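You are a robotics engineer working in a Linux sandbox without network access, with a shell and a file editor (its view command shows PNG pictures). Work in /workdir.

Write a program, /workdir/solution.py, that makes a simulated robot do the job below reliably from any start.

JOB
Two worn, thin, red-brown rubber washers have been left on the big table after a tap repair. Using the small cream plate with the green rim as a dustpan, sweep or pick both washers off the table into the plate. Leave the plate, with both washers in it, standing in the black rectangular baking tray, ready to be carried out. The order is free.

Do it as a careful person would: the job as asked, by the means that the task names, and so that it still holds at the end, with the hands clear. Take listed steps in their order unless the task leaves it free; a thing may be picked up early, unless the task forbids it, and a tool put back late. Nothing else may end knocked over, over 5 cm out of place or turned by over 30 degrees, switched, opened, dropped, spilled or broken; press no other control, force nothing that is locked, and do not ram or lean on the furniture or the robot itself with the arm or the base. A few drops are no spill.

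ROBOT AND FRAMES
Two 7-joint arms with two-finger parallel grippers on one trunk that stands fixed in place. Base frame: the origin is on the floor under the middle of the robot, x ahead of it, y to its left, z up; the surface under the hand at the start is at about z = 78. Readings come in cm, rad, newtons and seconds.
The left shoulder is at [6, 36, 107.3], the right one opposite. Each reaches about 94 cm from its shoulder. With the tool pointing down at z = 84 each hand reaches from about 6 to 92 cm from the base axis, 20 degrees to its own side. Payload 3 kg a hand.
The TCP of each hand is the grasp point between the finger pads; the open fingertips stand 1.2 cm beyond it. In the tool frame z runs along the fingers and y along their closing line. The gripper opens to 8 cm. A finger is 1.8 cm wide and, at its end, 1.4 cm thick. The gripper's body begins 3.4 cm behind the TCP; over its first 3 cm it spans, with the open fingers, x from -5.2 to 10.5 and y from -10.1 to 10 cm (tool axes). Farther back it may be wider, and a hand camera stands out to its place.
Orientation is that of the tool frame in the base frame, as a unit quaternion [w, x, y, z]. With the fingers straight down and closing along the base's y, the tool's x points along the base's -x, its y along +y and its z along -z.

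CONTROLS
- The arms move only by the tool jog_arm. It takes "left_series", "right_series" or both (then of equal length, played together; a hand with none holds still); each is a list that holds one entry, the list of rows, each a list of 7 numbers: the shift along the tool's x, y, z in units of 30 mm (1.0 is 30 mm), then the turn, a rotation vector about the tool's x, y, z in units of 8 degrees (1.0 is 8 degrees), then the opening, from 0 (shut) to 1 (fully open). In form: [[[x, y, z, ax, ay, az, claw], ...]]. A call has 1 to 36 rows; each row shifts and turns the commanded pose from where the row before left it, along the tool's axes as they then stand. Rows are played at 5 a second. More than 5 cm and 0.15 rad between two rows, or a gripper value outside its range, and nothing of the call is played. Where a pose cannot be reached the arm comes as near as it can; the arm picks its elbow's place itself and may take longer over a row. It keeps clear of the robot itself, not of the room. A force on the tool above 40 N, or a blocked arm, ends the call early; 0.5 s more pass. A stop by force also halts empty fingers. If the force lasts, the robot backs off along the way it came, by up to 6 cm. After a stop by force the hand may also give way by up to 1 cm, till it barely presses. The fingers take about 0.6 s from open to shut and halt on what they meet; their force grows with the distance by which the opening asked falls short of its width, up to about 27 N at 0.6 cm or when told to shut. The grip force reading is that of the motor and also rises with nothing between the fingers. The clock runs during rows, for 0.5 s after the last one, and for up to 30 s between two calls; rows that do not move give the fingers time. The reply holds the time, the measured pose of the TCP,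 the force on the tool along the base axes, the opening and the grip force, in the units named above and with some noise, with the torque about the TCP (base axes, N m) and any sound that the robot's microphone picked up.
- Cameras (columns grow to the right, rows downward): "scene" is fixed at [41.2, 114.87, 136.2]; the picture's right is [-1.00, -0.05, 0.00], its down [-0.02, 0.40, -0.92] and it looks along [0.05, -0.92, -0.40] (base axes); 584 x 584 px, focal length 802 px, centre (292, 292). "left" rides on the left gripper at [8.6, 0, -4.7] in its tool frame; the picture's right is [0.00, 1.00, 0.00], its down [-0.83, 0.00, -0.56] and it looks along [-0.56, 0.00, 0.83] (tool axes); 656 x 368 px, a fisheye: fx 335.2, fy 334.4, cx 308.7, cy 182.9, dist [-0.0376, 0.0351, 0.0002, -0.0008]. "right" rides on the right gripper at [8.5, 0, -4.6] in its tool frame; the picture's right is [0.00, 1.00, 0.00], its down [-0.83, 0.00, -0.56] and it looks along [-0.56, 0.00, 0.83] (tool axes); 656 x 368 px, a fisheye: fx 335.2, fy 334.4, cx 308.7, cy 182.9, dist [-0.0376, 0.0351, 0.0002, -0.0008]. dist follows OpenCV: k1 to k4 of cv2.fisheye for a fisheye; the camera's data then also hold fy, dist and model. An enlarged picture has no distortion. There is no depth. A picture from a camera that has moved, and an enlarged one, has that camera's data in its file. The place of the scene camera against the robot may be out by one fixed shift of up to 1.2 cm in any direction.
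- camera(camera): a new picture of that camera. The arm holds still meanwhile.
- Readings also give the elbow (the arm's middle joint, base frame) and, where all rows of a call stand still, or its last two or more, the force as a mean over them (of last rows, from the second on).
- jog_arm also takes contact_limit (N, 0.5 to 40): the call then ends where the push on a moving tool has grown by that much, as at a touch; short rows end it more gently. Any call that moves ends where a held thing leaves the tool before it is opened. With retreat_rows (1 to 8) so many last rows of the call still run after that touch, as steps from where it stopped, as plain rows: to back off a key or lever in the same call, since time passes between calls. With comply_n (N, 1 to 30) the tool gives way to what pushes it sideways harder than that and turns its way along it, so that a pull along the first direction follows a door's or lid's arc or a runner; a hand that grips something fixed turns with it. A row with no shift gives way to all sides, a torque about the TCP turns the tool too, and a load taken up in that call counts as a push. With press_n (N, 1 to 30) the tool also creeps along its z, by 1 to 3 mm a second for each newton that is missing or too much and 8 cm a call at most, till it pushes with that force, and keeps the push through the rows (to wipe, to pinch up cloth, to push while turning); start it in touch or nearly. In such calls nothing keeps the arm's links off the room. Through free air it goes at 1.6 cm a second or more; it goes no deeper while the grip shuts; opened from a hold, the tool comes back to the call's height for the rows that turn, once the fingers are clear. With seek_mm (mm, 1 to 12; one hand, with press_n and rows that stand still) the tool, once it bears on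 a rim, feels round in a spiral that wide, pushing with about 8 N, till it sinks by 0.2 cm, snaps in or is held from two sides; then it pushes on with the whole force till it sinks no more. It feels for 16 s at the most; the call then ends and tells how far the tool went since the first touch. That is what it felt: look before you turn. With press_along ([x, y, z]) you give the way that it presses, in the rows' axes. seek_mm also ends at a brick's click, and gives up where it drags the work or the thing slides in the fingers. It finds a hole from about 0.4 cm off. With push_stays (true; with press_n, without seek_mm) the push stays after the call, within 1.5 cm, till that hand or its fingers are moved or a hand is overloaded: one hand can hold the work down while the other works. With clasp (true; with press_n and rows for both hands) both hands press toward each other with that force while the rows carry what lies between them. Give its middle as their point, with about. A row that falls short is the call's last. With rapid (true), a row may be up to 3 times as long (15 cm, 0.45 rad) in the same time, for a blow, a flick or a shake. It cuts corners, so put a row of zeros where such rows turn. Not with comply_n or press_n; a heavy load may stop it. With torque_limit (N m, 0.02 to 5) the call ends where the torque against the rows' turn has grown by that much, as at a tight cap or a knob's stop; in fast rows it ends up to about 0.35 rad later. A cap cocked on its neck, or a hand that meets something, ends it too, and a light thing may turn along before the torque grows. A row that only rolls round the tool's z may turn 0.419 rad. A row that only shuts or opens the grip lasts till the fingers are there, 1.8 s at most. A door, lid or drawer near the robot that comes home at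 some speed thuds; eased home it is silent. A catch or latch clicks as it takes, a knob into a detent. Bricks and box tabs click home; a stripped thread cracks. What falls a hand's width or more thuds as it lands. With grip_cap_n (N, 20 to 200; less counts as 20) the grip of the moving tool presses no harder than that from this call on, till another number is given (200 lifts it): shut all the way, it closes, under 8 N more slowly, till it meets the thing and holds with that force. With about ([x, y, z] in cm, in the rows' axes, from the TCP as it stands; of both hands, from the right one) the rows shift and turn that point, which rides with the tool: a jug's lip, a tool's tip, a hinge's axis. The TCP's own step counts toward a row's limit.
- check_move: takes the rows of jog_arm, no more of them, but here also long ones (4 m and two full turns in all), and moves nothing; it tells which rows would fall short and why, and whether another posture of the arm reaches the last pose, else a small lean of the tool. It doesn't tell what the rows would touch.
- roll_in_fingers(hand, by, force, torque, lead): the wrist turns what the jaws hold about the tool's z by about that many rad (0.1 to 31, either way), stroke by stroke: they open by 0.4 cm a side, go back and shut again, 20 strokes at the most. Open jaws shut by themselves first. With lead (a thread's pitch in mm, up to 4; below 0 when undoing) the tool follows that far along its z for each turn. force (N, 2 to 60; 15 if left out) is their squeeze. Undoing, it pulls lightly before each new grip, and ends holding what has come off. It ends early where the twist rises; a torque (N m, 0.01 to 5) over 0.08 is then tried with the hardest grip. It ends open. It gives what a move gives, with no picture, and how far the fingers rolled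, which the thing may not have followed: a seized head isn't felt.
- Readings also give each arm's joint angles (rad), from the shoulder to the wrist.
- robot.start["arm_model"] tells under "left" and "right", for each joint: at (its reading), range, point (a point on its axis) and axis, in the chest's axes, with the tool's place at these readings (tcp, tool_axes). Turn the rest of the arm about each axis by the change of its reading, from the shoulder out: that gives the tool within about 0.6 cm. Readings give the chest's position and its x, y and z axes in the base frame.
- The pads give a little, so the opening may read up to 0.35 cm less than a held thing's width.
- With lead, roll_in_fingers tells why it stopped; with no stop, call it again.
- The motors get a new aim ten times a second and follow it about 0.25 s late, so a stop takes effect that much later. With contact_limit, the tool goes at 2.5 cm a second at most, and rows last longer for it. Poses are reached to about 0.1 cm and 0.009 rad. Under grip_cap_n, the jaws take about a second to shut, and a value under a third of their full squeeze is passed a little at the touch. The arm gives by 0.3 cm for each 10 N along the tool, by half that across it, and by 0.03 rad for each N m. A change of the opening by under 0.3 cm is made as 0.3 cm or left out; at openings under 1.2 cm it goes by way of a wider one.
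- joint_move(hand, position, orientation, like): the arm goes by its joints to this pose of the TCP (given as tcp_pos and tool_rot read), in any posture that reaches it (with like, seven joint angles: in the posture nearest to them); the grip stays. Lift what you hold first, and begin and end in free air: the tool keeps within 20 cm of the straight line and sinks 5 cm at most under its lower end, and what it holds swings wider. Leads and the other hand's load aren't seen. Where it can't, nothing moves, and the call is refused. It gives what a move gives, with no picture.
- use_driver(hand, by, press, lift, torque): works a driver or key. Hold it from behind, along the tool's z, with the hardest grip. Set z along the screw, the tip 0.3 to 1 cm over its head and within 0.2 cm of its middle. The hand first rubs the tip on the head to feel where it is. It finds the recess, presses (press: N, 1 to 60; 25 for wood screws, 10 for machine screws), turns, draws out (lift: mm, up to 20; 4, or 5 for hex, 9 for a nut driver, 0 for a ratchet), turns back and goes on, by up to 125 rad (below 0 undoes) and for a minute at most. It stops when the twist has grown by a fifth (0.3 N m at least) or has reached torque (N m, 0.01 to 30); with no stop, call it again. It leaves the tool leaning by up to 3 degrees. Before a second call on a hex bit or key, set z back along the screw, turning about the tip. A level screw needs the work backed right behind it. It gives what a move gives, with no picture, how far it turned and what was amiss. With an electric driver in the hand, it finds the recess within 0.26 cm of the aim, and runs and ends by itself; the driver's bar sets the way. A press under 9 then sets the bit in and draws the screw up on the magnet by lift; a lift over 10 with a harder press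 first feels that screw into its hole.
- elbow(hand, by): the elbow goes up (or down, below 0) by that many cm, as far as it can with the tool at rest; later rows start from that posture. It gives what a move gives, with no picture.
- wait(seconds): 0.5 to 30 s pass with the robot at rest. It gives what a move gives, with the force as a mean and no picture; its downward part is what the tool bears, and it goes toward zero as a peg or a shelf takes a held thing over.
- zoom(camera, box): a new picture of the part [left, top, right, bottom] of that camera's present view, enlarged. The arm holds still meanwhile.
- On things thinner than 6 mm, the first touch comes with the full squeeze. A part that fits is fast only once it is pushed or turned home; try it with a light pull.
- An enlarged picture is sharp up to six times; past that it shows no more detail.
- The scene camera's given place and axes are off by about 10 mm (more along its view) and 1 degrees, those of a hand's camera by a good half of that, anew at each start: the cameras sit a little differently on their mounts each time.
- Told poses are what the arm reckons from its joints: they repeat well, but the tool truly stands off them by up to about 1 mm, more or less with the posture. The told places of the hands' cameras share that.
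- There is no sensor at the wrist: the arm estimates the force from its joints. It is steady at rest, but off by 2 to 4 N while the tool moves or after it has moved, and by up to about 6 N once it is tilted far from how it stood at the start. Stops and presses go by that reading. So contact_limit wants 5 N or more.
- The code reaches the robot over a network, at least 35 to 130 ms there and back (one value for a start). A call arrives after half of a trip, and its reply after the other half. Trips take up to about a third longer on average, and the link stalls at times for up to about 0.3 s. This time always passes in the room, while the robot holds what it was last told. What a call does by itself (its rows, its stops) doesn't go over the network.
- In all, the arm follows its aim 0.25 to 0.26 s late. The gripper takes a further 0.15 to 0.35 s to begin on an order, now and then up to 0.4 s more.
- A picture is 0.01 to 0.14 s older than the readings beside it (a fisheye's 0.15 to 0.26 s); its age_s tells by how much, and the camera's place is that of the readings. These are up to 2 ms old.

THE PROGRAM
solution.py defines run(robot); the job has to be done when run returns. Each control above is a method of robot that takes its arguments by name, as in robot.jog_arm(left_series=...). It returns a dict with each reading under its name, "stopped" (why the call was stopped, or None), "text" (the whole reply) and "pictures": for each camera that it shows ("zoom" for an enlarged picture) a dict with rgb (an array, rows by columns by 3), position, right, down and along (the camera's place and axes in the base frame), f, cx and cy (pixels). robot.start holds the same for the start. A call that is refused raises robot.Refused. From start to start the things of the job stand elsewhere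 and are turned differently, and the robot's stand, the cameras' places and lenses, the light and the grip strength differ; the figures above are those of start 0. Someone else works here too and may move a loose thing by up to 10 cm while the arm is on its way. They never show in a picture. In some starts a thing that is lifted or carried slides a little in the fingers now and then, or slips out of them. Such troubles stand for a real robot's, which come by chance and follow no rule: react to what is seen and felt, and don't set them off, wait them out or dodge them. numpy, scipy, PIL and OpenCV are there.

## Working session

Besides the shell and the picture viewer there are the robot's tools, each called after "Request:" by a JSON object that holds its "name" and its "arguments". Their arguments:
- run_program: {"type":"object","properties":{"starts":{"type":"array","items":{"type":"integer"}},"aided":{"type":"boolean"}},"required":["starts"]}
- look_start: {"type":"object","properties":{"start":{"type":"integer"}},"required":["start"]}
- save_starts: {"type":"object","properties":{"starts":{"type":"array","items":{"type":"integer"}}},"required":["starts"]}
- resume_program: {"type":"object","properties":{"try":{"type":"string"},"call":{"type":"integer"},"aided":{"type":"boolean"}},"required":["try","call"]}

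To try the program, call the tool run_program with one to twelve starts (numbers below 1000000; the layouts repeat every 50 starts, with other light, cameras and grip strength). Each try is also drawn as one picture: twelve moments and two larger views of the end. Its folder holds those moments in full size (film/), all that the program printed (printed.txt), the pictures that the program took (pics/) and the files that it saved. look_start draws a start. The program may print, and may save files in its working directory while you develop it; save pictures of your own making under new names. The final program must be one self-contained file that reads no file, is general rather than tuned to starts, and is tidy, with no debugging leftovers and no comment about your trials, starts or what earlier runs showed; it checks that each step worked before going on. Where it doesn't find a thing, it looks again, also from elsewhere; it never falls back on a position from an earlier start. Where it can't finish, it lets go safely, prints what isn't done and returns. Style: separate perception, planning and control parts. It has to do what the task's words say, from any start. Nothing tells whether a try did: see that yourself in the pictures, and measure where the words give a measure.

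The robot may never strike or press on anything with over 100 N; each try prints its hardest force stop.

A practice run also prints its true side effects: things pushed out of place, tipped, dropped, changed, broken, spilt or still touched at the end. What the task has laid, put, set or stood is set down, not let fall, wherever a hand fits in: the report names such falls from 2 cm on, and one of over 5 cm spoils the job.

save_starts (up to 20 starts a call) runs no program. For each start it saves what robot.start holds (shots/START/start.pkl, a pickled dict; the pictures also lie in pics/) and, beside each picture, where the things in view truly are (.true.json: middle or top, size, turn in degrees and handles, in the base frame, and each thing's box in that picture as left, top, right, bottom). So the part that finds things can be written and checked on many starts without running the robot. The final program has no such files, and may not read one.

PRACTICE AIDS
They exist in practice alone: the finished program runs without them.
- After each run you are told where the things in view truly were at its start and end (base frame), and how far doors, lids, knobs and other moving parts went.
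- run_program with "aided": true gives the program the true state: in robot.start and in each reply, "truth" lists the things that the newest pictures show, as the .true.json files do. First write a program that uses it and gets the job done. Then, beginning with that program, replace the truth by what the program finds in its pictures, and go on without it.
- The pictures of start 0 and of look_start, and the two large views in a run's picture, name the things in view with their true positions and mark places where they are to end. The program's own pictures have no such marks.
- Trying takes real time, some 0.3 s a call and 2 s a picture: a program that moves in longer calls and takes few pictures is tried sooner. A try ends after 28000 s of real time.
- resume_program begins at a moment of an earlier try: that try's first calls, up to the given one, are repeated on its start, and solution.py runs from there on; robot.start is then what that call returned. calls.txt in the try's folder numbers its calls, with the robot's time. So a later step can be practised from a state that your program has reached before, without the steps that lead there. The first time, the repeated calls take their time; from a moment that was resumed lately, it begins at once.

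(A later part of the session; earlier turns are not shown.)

View /workdir/dev/m1.png

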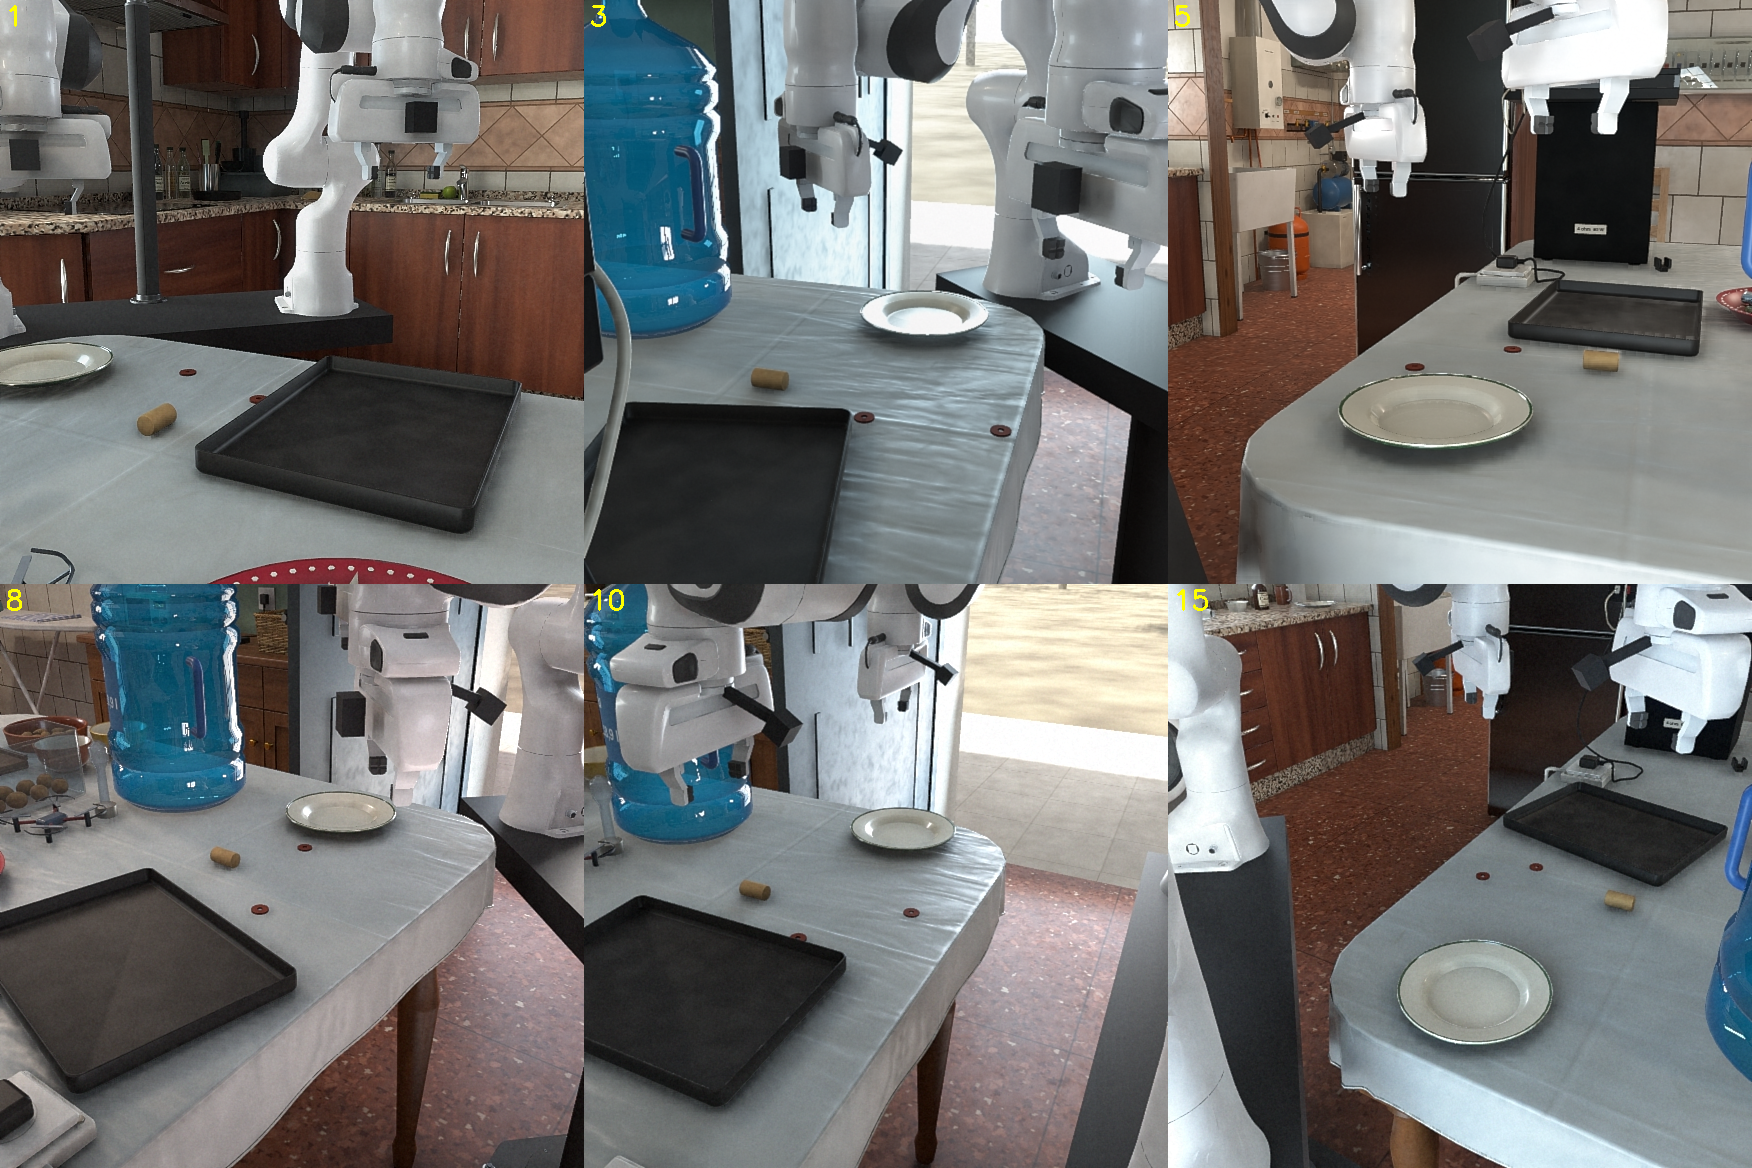

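View /workdir/dev/m2.png

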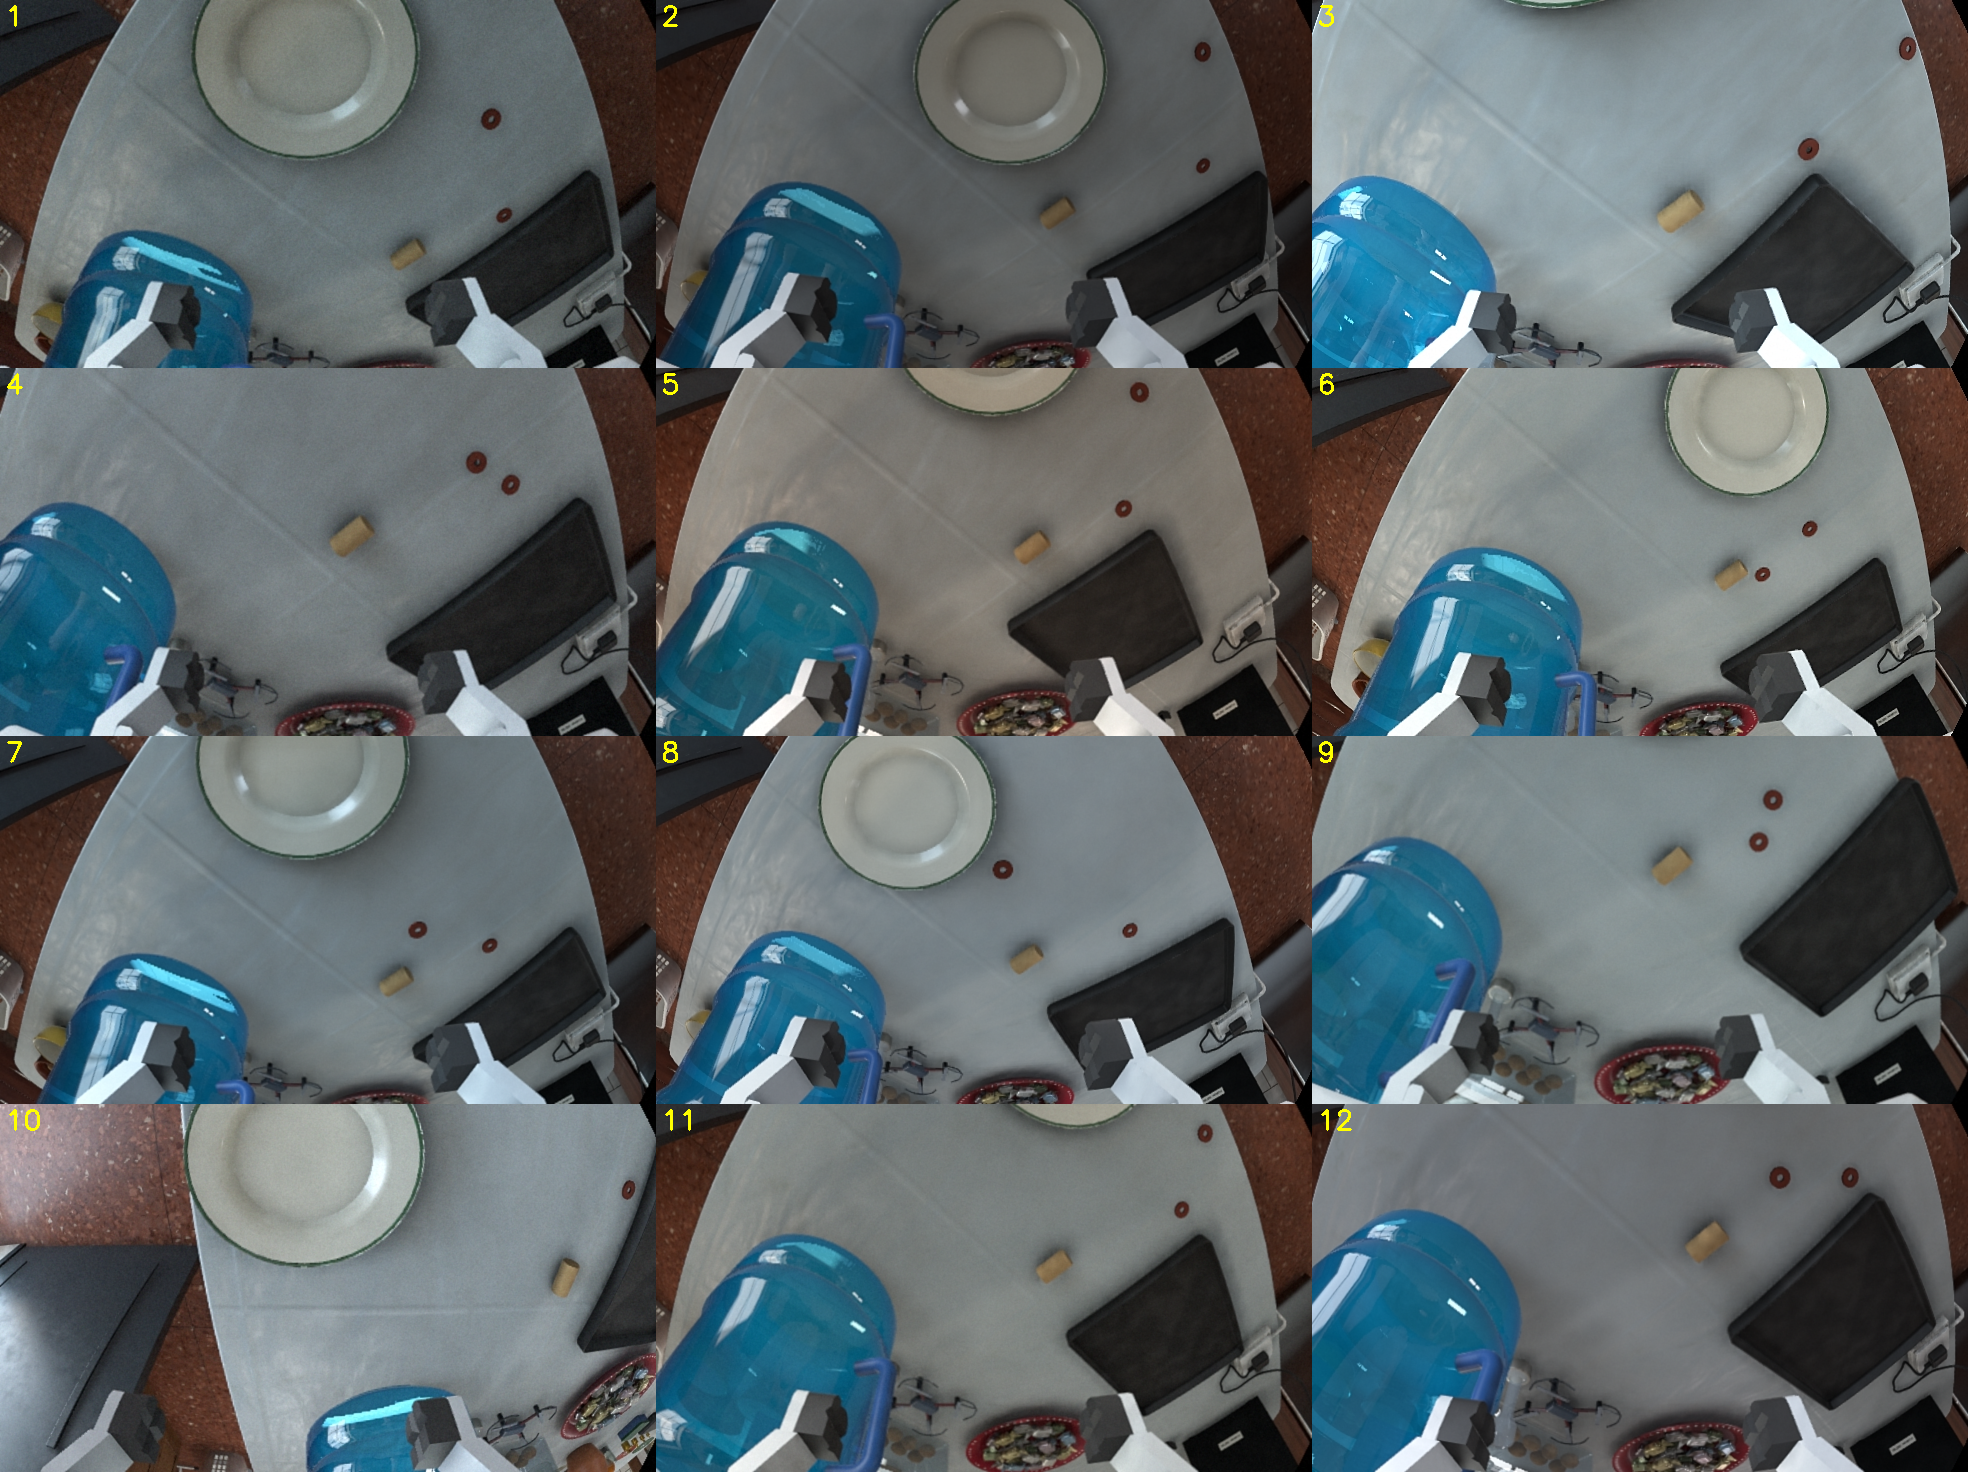

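```bash
cd /workdir; pip list 2>/dev/null | head -40; cat > dev/lib0.py <<'E'
import numpy as np, cv2, time
from scipy.spatial.transform import Rotation as Rot

def quat_to_R(q):
    return Rot.from_quat([q[1], q[2], q[3], q[0]]).as_matrix()
def R_to_quat(R):
    q = Rot.from_matrix(R).as_quat()
    return [float(q[3]), float(q[0]), float(q[1]), float(q[2])]
DOWN = np.diag([-1.0, 1.0, -1.0])
def rot(axis, deg):
    a = np.asarray(axis, float)
    return Rot.from_rotvec(a / np.linalg.norm(a) * np.radians(deg)).as_matrix()
def down(yaw=0.0):
    return rot([0, 0, 1], yaw) @ DOWN

class Arm:
    def __init__(self, robot, side):
        self.robot, self.side = robot, side
        self.take(robot.start)
        self.p, self.R = self.pos.copy(), self.rot.copy()
        self.claw = min(1.0, self.opening / 8.0)
    def take(self, r):
        s = self.side
        self.r = r
        self.pos = np.array(r[s + '_tcp_pos'], float)
        self.rot = quat_to_R(r[s + '_tool_rot'])
        self.force = np.array(r[s + '_contact_force'], float)
        self.torque = np.array(r[s + '_ft_torque'], float)
        self.opening = r[s + '_opening']
        self.grip = r[s + '_grip_force']
        self.q = np.array(r[s + '_joint angles'])
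    def rows(self, way, step=3.0, turn=7.0):
        p, R, c = self.p.copy(), self.R.copy(), self.claw
        out = []
        for (p1, R1, c1) in way:
            p1 = p if p1 is None else np.asarray(p1, float)
            R1 = R if R1 is None else R1
            c1 = c if c1 is None else c1
            rv = Rot.from_matrix(R.T @ R1).as_rotvec()
            n = max(1, int(np.ceil(max(np.linalg.norm(p1 - p) / step, np.degrees(np.linalg.norm(rv)) / turn))))
            d = (p1 - p) / n
            dR = Rot.from_rotvec(rv / n).as_matrix()
            for i in range(n):
                out.append([*(R.T @ d / 3.0), *(np.degrees(rv / n) / 8.0), c + (c1 - c) * (i + 1) / n])
                R = R @ dR
            p, R, c = p1, R1, c1
        return [[float(v) for v in r] for r in out], p, R, c
    def path(self, way, step=3.0, turn=7.0, **kw):
        rows, p, R, c = self.rows(way, step, turn)
        for i in range(0, len(rows), 36):
            r = self.robot.jog_arm(**{self.side + '_series': [rows[i:i + 36]]}, **kw)
            self.take(r)
            if r['stopped']:
                self.p, self.R, self.claw = self.pos.copy(), self.rot.copy(), c
                return r
        self.p, self.R, self.claw = p, R, c
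        return r
    def go(self, p=None, R=None, c=None, **kw):
        return self.path([(p, R, c)], **kw)
    def wait(self, s=0.5):
        r = self.robot.wait(seconds=s); self.take(r); return r
    def show(self, tag=''):
        e = np.degrees(Rot.from_matrix(self.R.T @ self.rot).as_rotvec())
        print(f"{tag} t={self.r['time']:.1f} pos={self.pos} err={np.round(self.pos - self.p, 2)} rerr={np.round(e, 1)} F={self.force} T={self.torque} open={self.opening} grip={self.grip} stop={self.r['stopped']}")
def truth(r, name):
    return [t for t in r.get('truth', []) if t['name'] == name]
E
cat > dev/e1.py <<'E'
def run(robot):
    L, Rr = Arm(robot, 'left'), Arm(robot, 'right')
    print(type(robot.start['truth']), str(robot.start['truth'])[:600])
    r = Rr.go([30, -42, 115]); Rr.show('park')
    print(r['text']); print(r.keys(), r['pictures'].keys())
    pl = np.array(truth(robot.start, 'small plate')[0]['centre'])
    r = robot.zoom(camera='scene', box=[160, 300, 380, 520])
    print(r['text'])
    r = robot.zoom(camera='left', box=[60, 250, 240, 368])
    L.go(c=0.0); L.wait(1); L.show('shut')
    r = robot.camera(camera='left')
    r = robot.zoom(camera='left', box=[220, 250, 400, 368])
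    # probe the profile with shut fingers, closing line tangential
    L.go([pl[0], pl[1], 90], down(0)); L.show('above')
    robot.camera(camera='left')
    robot.camera(camera='scene')
    L.go([pl[0] + 14, pl[1], 83]); L.wait()
    L.go([pl[0] + 14, pl[1], 78], step=0.2, contact_limit=5); L.show('table'); print(L.r['text']); L.wait(); L.show('table')
    robot.zoom(camera='scene', box=[300, 330, 450, 480])
    L.go([pl[0] + 14, pl[1], 84])
    for dx in [0, 2, 3, 3.5, 4, 4.5]:
        L.go([pl[0] + dx, pl[1], 83]); L.go([pl[0] + dx, pl[1], 81.3]); L.wait()
        L.go([pl[0] + dx, pl[1], 78], step=0.1, contact_limit=5); L.show(f'dx {dx}')
        L.go([pl[0] + dx, pl[1], 83])
    L.go([pl[0], pl[1], 95])
E
cat dev/lib0.py dev/e1.py > solution.py
```

```text
(no output)
```

Request:
{"name": "run_program", "arguments": {"starts": [5], "aided": true}}

```text
start 5: the program ran to its end; ended at 73 s after 47 calls; force stops 0; side effects: none; picture: runs/003_start5/film.png
truly, at the start (base frame, cm): tap washer middle [60.5, 2.7, 78.1], turned -141.0 degrees; small plate middle [39.9, -14.9, 79.2], turned 172.0 degrees; tap washer middle [45.7, 2.0, 78.1], turned 126.0 degrees; baking tray middle [84.1, 9.2, 79.2], turned -139.0 degrees; empty carboy middle [72.4, -40.0, 103.0], turned 103.0 degrees; cork middle [65.7, -9.1, 79.2], turned 45.0 degrees; glass stopper middle [86.0, -32.5, 84.7], turned 45.0 degrees
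truly, at the end (base frame, cm): tap washer middle [60.5, 2.7, 78.1], turned -141.0 degrees; small plate middle [39.9, -14.9, 79.2], turned 172.0 degrees; tap washer middle [45.7, 2.0, 78.1], turned 126.0 degrees; baking tray middle [84.1, 9.2, 79.2], turned -139.0 degrees; cork middle [65.7, -9.1, 79.2], turned 45.0 degrees; empty carboy middle [72.4, -40.0, 103.0], turned 103.0 degrees
[0.0, 0.0, 1.0, 0.0]
right_contact_force: [0.7, 1.5, -0.1]
right_ft_torque: [0.0, -0.04, -0.06]
right_opening: 8.0
right_grip_force: 0.2
right_joint angles: [0.044, -1.059, -0.194, 2.683, -0.169, 1.513, -0.042]
right_elbow: [-17.51, -38.6, 129.8]
left joints allow a turn about the tool's z of: [4.887, -1.571]
chest position: [0.01, 0.01, 107.3]
chest axes: [[1.0, 0.0, 0.0], [0.0, 1.0, 0.0], [0.0, 0.0, 1.0]]
stopped in row 21 (left hand): the force on the tool changed by as much as was asked; the commanded pose now lies on the row's line, as far along as the tool got
table t=19.8 pos=[ 53.86 -14.87  79.25] err=[ 0.01 -0.01  0.  ] rerr=[0. 0. 0.] F=[ 0.1 -1.4  0.8] T=[ 0.07 -0.15  0.05] open=0.0 grip=17.7 stop=None
dx 0 t=29.0 pos=[ 39.93 -14.94  79.73] err=[0. 0. 0.] rerr=[0. 0. 0.] F=[-1.8  1.7  6.3] T=[ 0.11  0.01 -0.01] open=0.0 grip=17.2 stop=stopped in row 19 (left hand): the force on the tool changed by as much as was asked; the commanded pose now lies on the row's line, as far along as the tool got
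dx 2 t=37.3 pos=[ 41.9  -14.95  79.75] err=[0. 0. 0.] rerr=[0. 0. 0.] F=[-0.4 -1.1  0.1] T=[ 0.02 -0.24  0.06] open=0.0 grip=17.2 stop=stopped in row 19 (left hand): the force on the tool changed by as much as was asked; the commanded pose now lies on the row's line, as far along as the tool got
dx 3 t=45.5 pos=[ 42.88 -14.91  79.73] err=[0. 0. 0.] rerr=[0. 0. 0.] F=[0.  0.1 1.3] T=[ 0.02 -0.09 -0.05] open=0.0 grip=17.1 stop=stopped in row 18 (left hand): the force on the tool changed by as much as was asked; the commanded pose now lies on the row's line, as far along as the tool got
dx 3.5 t=53.8 pos=[ 43.42 -14.82  79.75] err=[0. 0. 0.] rerr=[0. 0. 0.] F=[ 0.3 -1.1  0.1] T=[ 0.13 -0.24  0.09] open=0.0 grip=16.8 stop=stopped in row 20 (left hand): the force on the tool changed by as much as was asked; the commanded pose now lies on the row's line, as far along as the tool got
dx 4 t=62.1 pos=[ 43.94 -14.94  79.76] err=[0. 0. 0.] rerr=[0. 0. 0.] F=[ 0.  -1.4  0.8] T=[ 0.13 -0.23 -0.07] open=0.0 grip=17.4 stop=stopped in row 19 (left hand): the force on the tool changed by as much as was asked; the commanded pose now lies on the row's line, as far along as the tool got
dx 4.5 t=70.4 pos=[ 44.32 -14.9   79.75] err=[0. 0. 0.] rerr=[0. 0. 0.] F=[0.4 0.2 0.1] T=[0.   0.08 0.11] open=0.0 grip=16.8 stop=stopped in row 19 (left hand): the force on the tool changed by as much as was asked; the commanded pose now lies on the row's line, as far along as the tool got
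```

```bash
cd /workdir; ls runs/003_start5 runs/003_start5/pics; head -60 runs/003_start5/printed.txt | cut -c1-400; python3 - <<'E'
import cv2,glob,numpy as np
fs=sorted(glob.glob('runs/003_start5/pics/*.png'))
for f in fs: print(f,cv2.imread(f).shape)
E
```

```text
runs/003_start5:
calls.txt
film
film.png
pics
printed.txt
solution.py

runs/003_start5/pics:
000_left.json
000_left.png
000_right.json
000_right.png
000_scene.json
000_scene.png
002_zoom.json
002_zoom.png
003_zoom.json
003_zoom.png
007_left.json
007_left.png
008_zoom.json
008_zoom.png
011_left.json
011_left.png
012_scene.json
012_scene.png
018_zoom.json
018_zoom.png
<class 'list'> [{'name': 'tap washer', 'centre': [60.5, 2.7, 78.1], 'size': [2.4, 2.3, 0.3], 'yaw': -141.0, 'tilt': 0, 'foot_top_z': [78.0, 78.3]}, {'name': 'small plate', 'centre': [39.9, -14.9, 79.2], 'size': [19.0, 19.0, 2.4], 'yaw': 172.0, 'tilt': 0, 'foot_top_z': [78.0, 80.4]}, {'name': 'tap washer', 'centre': [45.7, 2.0, 78.1], 'size': [2.4, 2.3, 0.3], 'yaw': 126.0, 'tilt': 0, 'foot_top_z': 
park t=3.0 pos=[ 30.   -41.96 114.94] err=[ 0.    0.04 -0.06] rerr=[-0.1  0.   0. ] F=[ 1.2 -0.7  0.9] T=[0.24 0.   0.03] open=8.0 grip=0.0 stop=None
time: 3.0
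left_tcp_pos: [49.39, 19.33, 99.25]
left_tool_rot: [0.0, 0.001, 1.0, 0.0]
left_contact_force: [0.2, -0.2, -0.4]
left_ft_torque: [-0.1, -0.09, -0.07]
left_opening: 8.0
left_grip_force: 0.0
left_joint angles: [0.265, -0.141, 0.101, 2.45, 0.019, 0.831, 0.351]
left_elbow: [9.3, 34.2, 139.7]
right_tcp_pos: [30.0, -41.96, 114.94]
right_tool_rot: [0.0, 0.0, 1.0, 0.001]
right_contact_force: [1.2, -0.7, 0.9]
right_ft_torque: [0.24, 0.0, 0.03]
right_opening: 8.0
right_grip_force: 0.0
right_joint angles: [0.044, -1.063, -0.194, 2.684, -0.168, 1.511, -0.042]
right_elbow: [-17.6, -38.6, 129.8]
right joints allow a turn about the tool's z of: [3.491, -4.538]
chest position: [0.03, 0.02, 107.3]
chest axes: [[1.0, -0.0001, -0.0002], [0.0001, 1.0, -0.0001], [0.0002, 0.0001, 1.0]]
dict_keys(['stopped', 'text', 'time', 'left_tcp_pos', 'left_tool_rot', 'left_contact_force', 'left_ft_torque', 'left_opening', 'left_grip_force', 'left_joint angles', 'left_elbow', 'right_tcp_pos', 'right_tool_rot', 'right_contact_force', 'right_ft_torque', 'right_opening', 'right_grip_force', 'right_joint angles', 'right_elbow', "right joints allow a turn about the tool's z of", 'chest position',
2.65 times; it has an f, cx and cy of its own
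shut t=6.9 pos=[49.37 19.33 99.26] err=[-0.01  0.01  0.  ] rerr=[0. 0. 0.] F=[-0.4 -0.5 -0.4] T=[-0.07 -0.13 -0.05] open=0.0 grip=17.0 stop=None
above t=10.5 pos=[ 39.86 -14.87  89.98] err=[-0.04  0.03 -0.02] rerr=[-0.1  0.   0.1] F=[ 0.1 -0.2  0.5] T=[-0.12 -0.07 -0.01] open=0.0 grip=17.1 stop=None
table t=18.6 pos=[ 53.85 -14.86  79.25] err=[0. 0. 0.] rerr=[0. 0. 0.] F=[ 0.1 -1.4  0.6] T=[ 0.07 -0.15  0.05] open=0.0 grip=17.4 stop=stopped in row 21 (left hand): the force on the tool changed by as much as was asked; the commanded pose now lies on the row's line, as far along as the tool got
time: 18.6
left_tcp_pos: [53.85, -14.86, 79.25]
left_tool_rot: [0.0, 0.001, 1.0, 0.0]
left_contact_force: [0.1, -1.4, 0.6]
left_ft_torque: [0.07, -0.15, 0.05]
left_opening: 0.0
left_grip_force: 17.4
left_joint angles: [0.62, 0.848, 0.23, 1.56, -0.25, 0.763, 0.955]
left_elbow: [28.49, 17.61, 122.21]
right_tcp_pos: [29.97, -41.99, 114.98]
right_tool_rot: [0.0, 0.0, 1.0, 0.0]
right_contact_force: [0.7, 1.5, -0.1]
right_ft_torque: [0.0, -0.04, -0.06]
right_opening: 8.0
right_grip_force: 0.2
right_joint angles: [0.044, -1.059, -0.194, 2.683, -0.169, 1.513, -0.042]
right_elbow: [-17.51, -38.6, 129.8]
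left joints allow a turn about the tool's z of: [4.887, -1.571]
chest position: [0.01, 0.01, 107.3]
chest axes: [[1.0, 0.0, 0.0], [0.0, 1.0, 0.0], [0.0, 0.0, 1.0]]
stopped in row 21 (left hand): the force on the tool changed by as much as was asked; the commanded pose now lies on the row's line, as far along as the tool got
table t=19.8 pos=[ 53.86 -14.87  79.25] err=[ 0.01 -0.01  0.  ] rerr=[0. 0. 0.] F=[ 0.1 -1.4  0.8] T=[ 0.07 -0.15  0.05] open=0.0 grip=17.7 stop=None
dx 0 t=29.0 pos=[ 39.93 -14.94  79.73] err=[0. 0. 0.] rerr=[0. 0. 0.] F=[-1.8  1.7  6.3] T=[ 0.11  0.01 -0.01] open=0.0 grip=17.2 stop=stopped in row 19 (left hand): the force on the tool changed by as much as was asked; the commanded pose now lies on the row's line, as far along as the tool got
dx 2 t=37.3 pos=[ 41.9  -14.95  79.75] err=[0. 0. 0.] rerr=[0. 0. 0.] F=[-0.4 -1.1  0.1] T=[ 0.02 -0.24  0.06] open=0.0 grip=17.2 stop=stopped in row 19 (left hand): the force on the tool changed by as much as was asked; the commanded pose now lies on the row's line, as far along as the tool got
dx 3 t=45.5 pos=[ 42.88 -14.91  79.73] err=[0. 0. 0.] rerr=[0. 0. 0.] F=[0.  0.1 1.3] T=[ 0.02 -0.09 -0.05] open=0.0 grip=17.1 stop=stopped in row 18 (left hand): the force on the tool changed by as much as was asked; the commanded pose now lies on the row's line, as far along as the tool got
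dx 3.5 t=53.8 pos=[ 43.42 -14.82  79.75] err=[0. 0. 0.] rerr=[0. 0. 0.] F=[ 0.3 -1.1  0.1] T=[ 0.13 -0.24  0.09] open=0.0 grip=16.8 stop=stopped in row 20 (left hand): the force on the tool changed by as much as was asked; the commanded pose now lies on the row's line, as far along as the tool got
dx 4 t=62.1 pos=[ 43.94 -14.94  79.76] err=[0. 0. 0.] rerr=[0. 0. 0.] F=[ 0.  -1.4  0.8] T=[ 0.13 -0.23 -0.07] open=0.0 grip=17.4 stop=stopped in row 19 (left hand): the force on the tool changed by as much as was asked; the commanded pose now lies on the row's line, as far along as the tool got
dx 4.5 t=70.4 pos=[ 44.32 -14.9   79.75] err=[0. 0. 0.] rerr=[0. 0. 0.] F=[0.4 0.2 0.1] T=[0.   0.08 0.11] open=0.0 grip=16.8 stop=stopped in row 19 (left hand): the force on the tool changed by as much as was asked; the commanded pose now lies on the row's line, as far along as the tool got
runs/003_start5/pics/000_left.png (368, 656, 3)
runs/003_start5/pics/000_right.png (368, 656, 3)
runs/003_start5/pics/000_scene.png (584, 584, 3)
runs/003_start5/pics/002_zoom.png (584, 584, 3)
runs/003_start5/pics/003_zoom.png (656, 656, 3)
runs/003_start5/pics/007_left.png (368, 656, 3)
runs/003_start5/pics/008_zoom.png (656, 656, 3)
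runs/003_start5/pics/011_left.png (368, 656, 3)
runs/003_start5/pics/012_scene.png (584, 584, 3)
runs/003_start5/pics/018_zoom.png (584, 584, 3)
```

View /workdir/runs/003_start5/film.png

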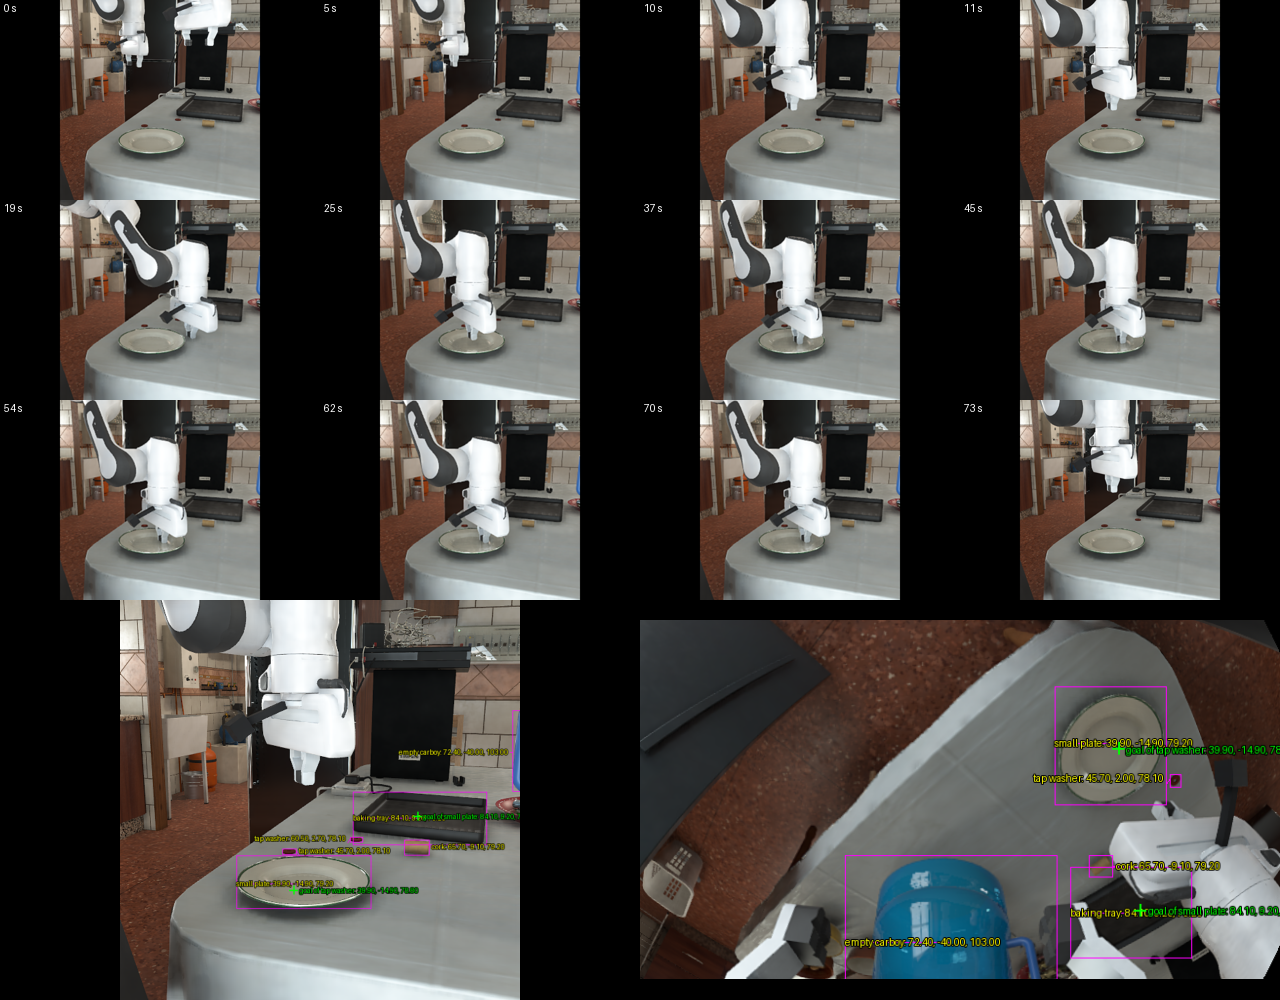

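```bash
cd /workdir; cat > dev/tile.py <<'E'
import sys, cv2, numpy as np, os
out=sys.argv[1]; cols=int(sys.argv[2]); W=int(sys.argv[3]); fs=sys.argv[4:]
ims=[]
for f in fs:
    im=cv2.imread(f)
    im=cv2.resize(im,(W,int(im.shape[0]*W/im.shape[1])),interpolation=cv2.INTER_AREA if W<im.shape[1] else cv2.INTER_CUBIC)
    cv2.putText(im,os.path.basename(f)[:-4],(5,18),0,0.55,(0,255,255),1)
    ims.append(im)
rows=[]
for i in range(0,len(ims),cols):
    r=ims[i:i+cols]; h=max(x.shape[0] for x in r)
    r=[cv2.copyMakeBorder(x,0,h-x.shape[0],0,0,0) for x in r]
    while len(r)<cols: r.append(np.zeros_like(r[0]))
    rows.append(np.hstack(r))
cv2.imwrite(out,np.vstack(rows))
E
P=runs/003_start5/pics; python3 dev/tile.py dev/t.png 3 560 $P/002_zoom.png $P/003_zoom.png $P/008_zoom.png $P/018_zoom.png $P/012_scene.png $P/011_left.png
```

```text
(no output)
```

View /workdir/dev/t.png

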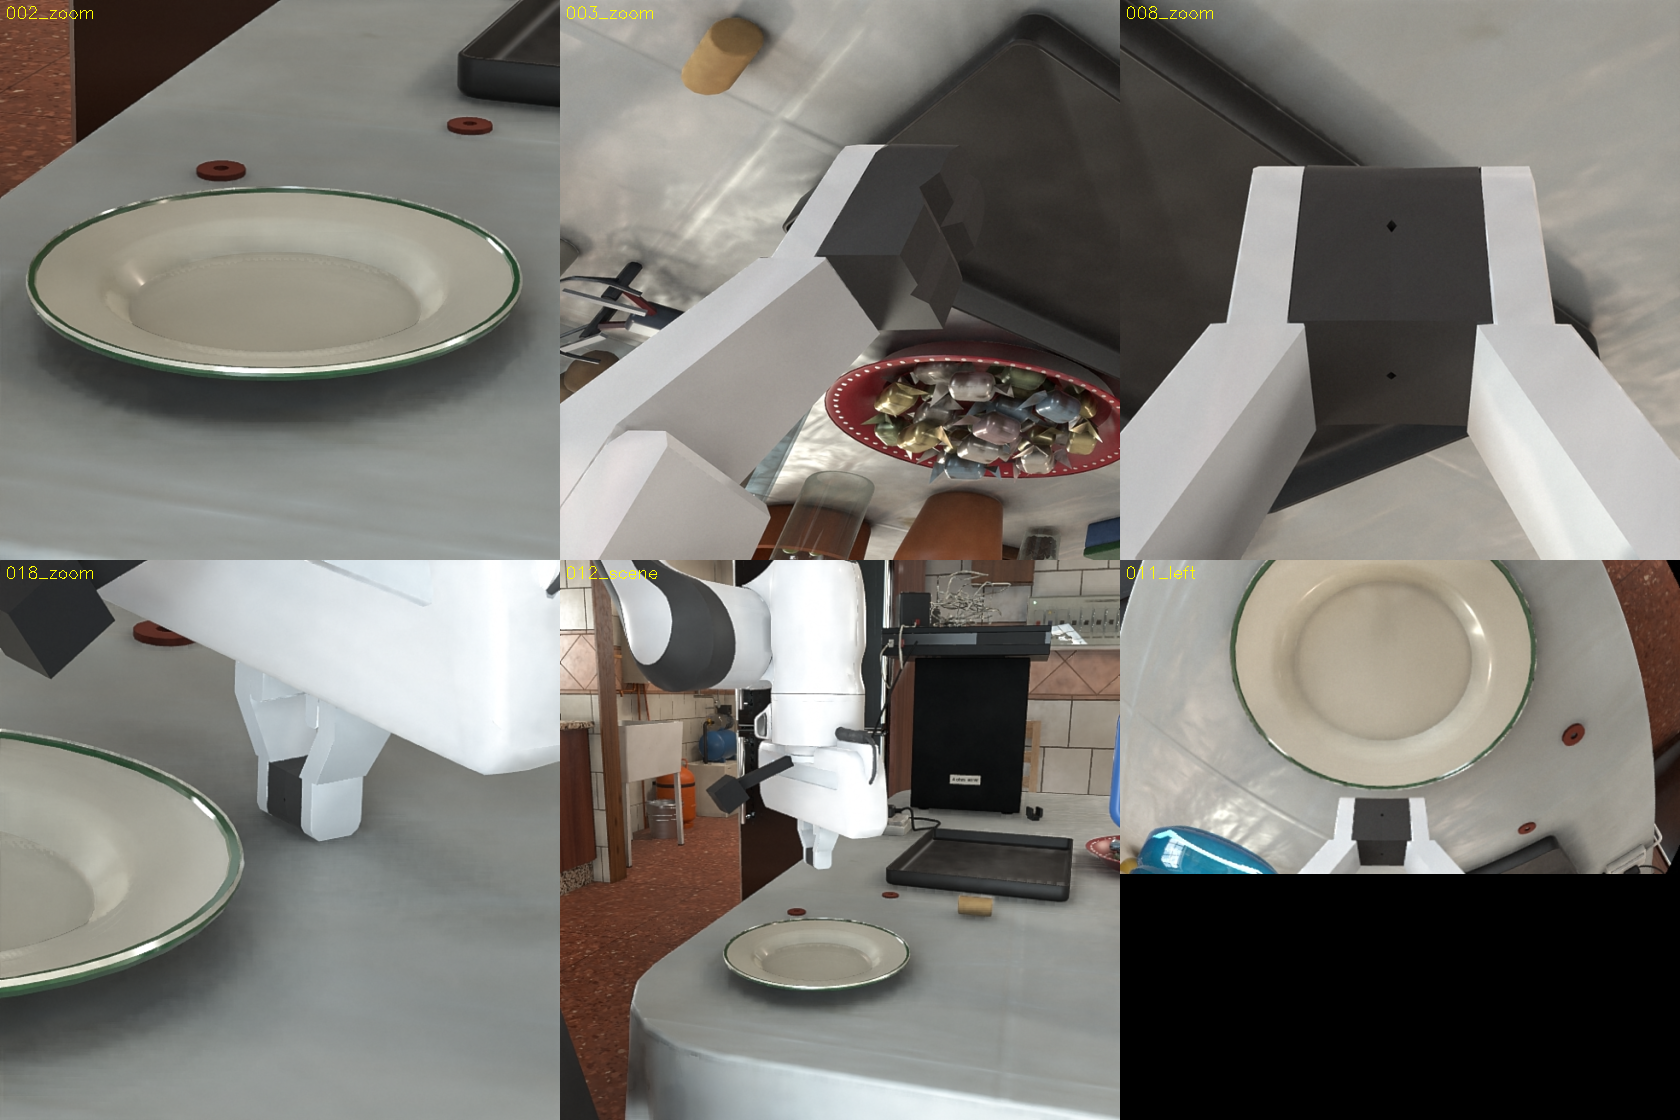

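```bash
cd /workdir; cat > dev/lib1.py <<'E'
Z = np.array([0, 0, 1.0])
def rim_R(u, th, sign=1):
    t = np.radians(th)
    z = -np.cos(t) * Z - np.sin(t) * u
    y = sign * (np.cos(t) * u - np.sin(t) * Z)
    return np.column_stack([np.cross(y, z), y, z])
def unit(deg):
    return np.array([np.cos(np.radians(deg)), np.sin(np.radians(deg)), 0])
def project(pic, P):
    d = np.asarray(P, float) - pic['position']
    x, y, z = d @ pic['right'], d @ pic['down'], d @ pic['along']
    return np.array([pic['cx'] + pic['f'] * x / z, pic['cy'] + pic['f'] * y / z])
def zoom_at(robot, P, half_cm=15):
    pic = robot.start['pictures']['scene'] if 'scene' in robot.start['pictures'] else SCENE[0]
    c = project(pic, P); h = pic['f'] * half_cm / np.linalg.norm(np.asarray(P) - pic['position'])
    c = np.clip(c, h, 584 - h)
    return robot.zoom(camera='scene', box=[int(c[0] - h), int(c[1] - h), int(c[0] + h), int(c[1] + h)])
def tell(r, name='small plate'):
    for t in truth(r, name):
        print('      ', name, t['centre'], 'tilt', t['tilt'], t['foot_top_z'], 'yaw', t['yaw'])
E
cat > dev/e2.py <<'E'
def run(robot):
    L, Rr = Arm(robot, 'left'), Arm(robot, 'right')
    Rr.go([25, -50, 120])
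    pl = np.array(truth(robot.start, 'small plate')[0]['centre']); pl[2] = 78.05
    u = unit(150)
    R = rim_R(u, 30, 1)
    g = pl + 8.8 * u + 2.55 * Z
    L.path([(g + 16 * Z, rim_R(u, 0), 2.8 / 8), (g - 5 * R[:, 2], R, None)]); L.show('pre'); print(L.q)
    L.go(g, step=0.4, contact_limit=6); L.show('at'); 
    tell(zoom_at(robot, pl + 6 * u + 5 * Z))
    robot.camera(camera='left')
    L.go(c=0); L.wait(1); L.show('shut')
    tell(zoom_at(robot, pl + 6 * u + 5 * Z))
    for h, th, dr in [(3.2, 32, 0), (4, 35, -0.2), (5, 39, -0.5), (6, 42, -0.8), (7, 45, -1.2), (8, 47, -1.6), (9, 48, -1.8), (11, 52, -1.8), (13, 60, -1.8)]:
        L.go(pl + (8.8 + dr) * u + h * Z, rim_R(u, th), step=0.4, turn=1.5); L.show(f'h {h} th {th}'); tell(L.r)
        if h in (4, 6, 9, 13):
            tell(zoom_at(robot, pl + 6 * u + 5 * Z))
    robot.camera(camera='left')
    L.wait(10); L.show('wait'); tell(zoom_at(robot, pl + 6 * u + 5 * Z))
E
cat dev/lib0.py dev/lib1.py dev/e2.py > solution.py
```

```text
(no output)
```

Request:
{"name": "run_program", "arguments": {"starts": [5], "aided": true}}

```text
start 5: the program ran to its end; ended at 39 s after 24 calls; force stops 0; side effects: plate is still touched; picture: runs/004_start5/film.png
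truly, at the start (base frame, cm): tap washer middle [60.5, 2.7, 78.1], turned -141.0 degrees; small plate middle [39.9, -14.9, 79.2], turned 172.0 degrees; tap washer middle [45.7, 2.0, 78.1], turned 126.0 degrees; baking tray middle [84.1, 9.2, 79.2], turned -139.0 degrees; empty carboy middle [72.4, -40.0, 103.0], turned 103.0 degrees; cork middle [65.7, -9.1, 79.2], turned 45.0 degrees; glass stopper middle [86.0, -32.5, 84.7], turned 45.0 degrees
truly, at the end (base frame, cm): tap washer middle [60.5, 2.7, 78.1], turned -141.0 degrees; small plate middle [41.3, -15.6, 86.6], turned 174.0 degrees; tap washer middle [45.7, 2.0, 78.1], turned 126.0 degrees; baking tray middle [84.1, 9.2, 79.2], turned -139.0 degrees; cork middle [65.7, -9.1, 79.2], turned 45.0 degrees
rerr=[ 0.6  0.2 -0.1] F=[ 0.7 -0.7  2.2] T=[ 0.01 -0.13 -0.12] open=1.25 grip=21.4 stop=None
       small plate [40.0, -15.0, 79.5] tilt 3 [77.6, 81.4] yaw 172.0
h 4 th 35 t=17.1 pos=[ 32.37 -10.58  82.22] err=[-0.08  0.02  0.17] rerr=[ 0.5  0.2 -0. ] F=[-0.1  0.   2.1] T=[-0.18 -0.08 -0.04] open=1.06 grip=22.0 stop=None
       small plate [40.2, -15.1, 79.8] tilt 7 [77.2, 82.4] yaw 172.0
       small plate [40.2, -15.1, 79.8] tilt 7 [77.2, 82.4] yaw 172.0
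h 5 th 39 t=18.4 pos=[ 32.63 -10.73  83.14] err=[-0.08  0.02  0.09] rerr=[ 0.4  0.2 -0.1] F=[0.7 1.4 1.1] T=[-0.18 -0.08 -0.17] open=0.86 grip=21.7 stop=None
       small plate [40.5, -15.2, 80.1] tilt 11 [76.7, 83.6] yaw 172.0
h 6 th 42 t=19.7 pos=[ 32.88 -10.84  84.15] err=[-0.09  0.06  0.1 ] rerr=[ 0.2  0.4 -0.1] F=[1.3 0.2 2.2] T=[-0.04  0.17 -0.22] open=0.7 grip=22.2 stop=None
       small plate [40.6, -15.3, 80.5] tilt 15 [76.2, 84.8] yaw 173.0
       small plate [40.6, -15.3, 80.5] tilt 15 [76.2, 84.8] yaw 173.0
h 7 th 45 t=21.1 pos=[ 33.23 -11.01  85.12] err=[-0.09  0.09  0.07] rerr=[ 0.4 -0.   0.2] F=[1.5 1.4 2.6] T=[-0.1   0.16 -0.24] open=0.55 grip=21.8 stop=None
       small plate [40.8, -15.3, 80.9] tilt 19 [75.6, 86.1] yaw 173.0
h 8 th 47 t=22.3 pos=[ 33.61 -11.23  86.13] err=[-0.05  0.07  0.08] rerr=[0.1 0.1 0. ] F=[2.  1.5 1.7] T=[-0.27  0.05 -0.3 ] open=0.46 grip=21.6 stop=None
       small plate [40.9, -15.4, 81.2] tilt 24 [75.1, 87.3] yaw 174.0
h 9 th 48 t=23.7 pos=[ 33.75 -11.39  87.09] err=[-0.09  0.01  0.04] rerr=[-0.2  0.3  0. ] F=[ 1.3  1.2 -1.7] T=[ 0.02  0.41 -0.3 ] open=0.44 grip=22.0 stop=None
       small plate [40.8, -15.4, 81.7] tilt 28 [74.9, 88.5] yaw 174.0
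       small plate [40.8, -15.4, 81.7] tilt 28 [74.9, 88.5] yaw 174.0
h 11 th 52 t=25.5 pos=[ 33.76 -11.34  89.12] err=[-0.08  0.06  0.07] rerr=[-0.   0.2  0.1] F=[ 2.2  1.7 -0.8] T=[ 0.12  0.63 -0.21] open=0.47 grip=22.5 stop=None
       small plate [41.0, -15.5, 84.1] tilt 25 [77.8, 90.4] yaw 174.0
h 13 th 60 t=28.1 pos=[ 33.76 -11.34  91.13] err=[-0.08  0.06  0.08] rerr=[-0.3 -0.4  0.2] F=[ 0.9  1.2 -0.8] T=[ 0.19  0.68 -0.22] open=0.51 grip=22.1 stop=None
       small plate [41.4, -15.6, 86.7] tilt 21 [81.0, 92.4] yaw 174.0
       small plate [41.4, -15.6, 86.7] tilt 21 [81.0, 92.4] yaw 174.0
wait t=39.0 pos=[ 33.76 -11.35  91.14] err=[-0.08  0.05  0.09] rerr=[-0.3 -0.3  0.1] F=[ 0.9  1.2 -0.9] T=[ 0.19  0.67 -0.23] open=0.53 grip=21.5 stop=None
       small plate [41.3, -15.6, 86.6] tilt 22 [80.9, 92.4] yaw 174.0
```

```bash
cd /workdir; R=runs/004_start5; head -12 $R/printed.txt | cut -c1-250; python3 dev/tile.py dev/t.png 3 560 $(ls $R/pics/*zoom.png | sed -n '1,2p;4,7p') $(ls $R/pics/*left.png | tail -2)
```

```text
pre t=8.4 pos=[30.07 -9.23 84.94] err=[-0.04  0.02  0.01] rerr=[-0.  -0.3 -0.2] F=[ 0.  -0.2  0.4] T=[-0.02  0.02 -0.04] open=2.81 grip=0.0 stop=None
[ 2.072  0.485 -0.794  2.569  0.429 -0.141  2.014]
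at t=11.7 pos=[ 32.19 -10.48  80.62] err=[-0.09  0.02  0.02] rerr=[-0.   0.2 -0. ] F=[0.9 0.4 1.5] T=[-0.01  0.17 -0.11] open=2.81 grip=0.1 stop=None
       small plate [39.9, -14.9, 79.2] tilt 0 [78.0, 80.4] yaw 172.0
shut t=14.6 pos=[ 32.19 -10.48  80.72] err=[-0.09  0.02  0.12] rerr=[ 0.6  0.2 -0. ] F=[ 1.5 -0.2  1.6] T=[-0.18 -0.07 -0.07] open=1.43 grip=21.4 stop=None
       small plate [40.0, -14.9, 79.2] tilt 0 [77.9, 80.5] yaw 172.0
h 3.2 th 32 t=15.8 pos=[ 32.18 -10.49  81.4 ] err=[-0.1   0.01  0.15] rerr=[ 0.6  0.2 -0.1] F=[ 0.7 -0.7  2.2] T=[ 0.01 -0.13 -0.12] open=1.25 grip=21.4 stop=None
       small plate [40.0, -15.0, 79.5] tilt 3 [77.6, 81.4] yaw 172.0
h 4 th 35 t=17.1 pos=[ 32.37 -10.58  82.22] err=[-0.08  0.02  0.17] rerr=[ 0.5  0.2 -0. ] F=[-0.1  0.   2.1] T=[-0.18 -0.08 -0.04] open=1.06 grip=22.0 stop=None
       small plate [40.2, -15.1, 79.8] tilt 7 [77.2, 82.4] yaw 172.0
       small plate [40.2, -15.1, 79.8] tilt 7 [77.2, 82.4] yaw 172.0
h 5 th 39 t=18.4 pos=[ 32.63 -10.73  83.14] err=[-0.08  0.02  0.09] rerr=[ 0.4  0.2 -0.1] F=[0.7 1.4 1.1] T=[-0.18 -0.08 -0.17] open=0.86 grip=21.7 stop=None
```

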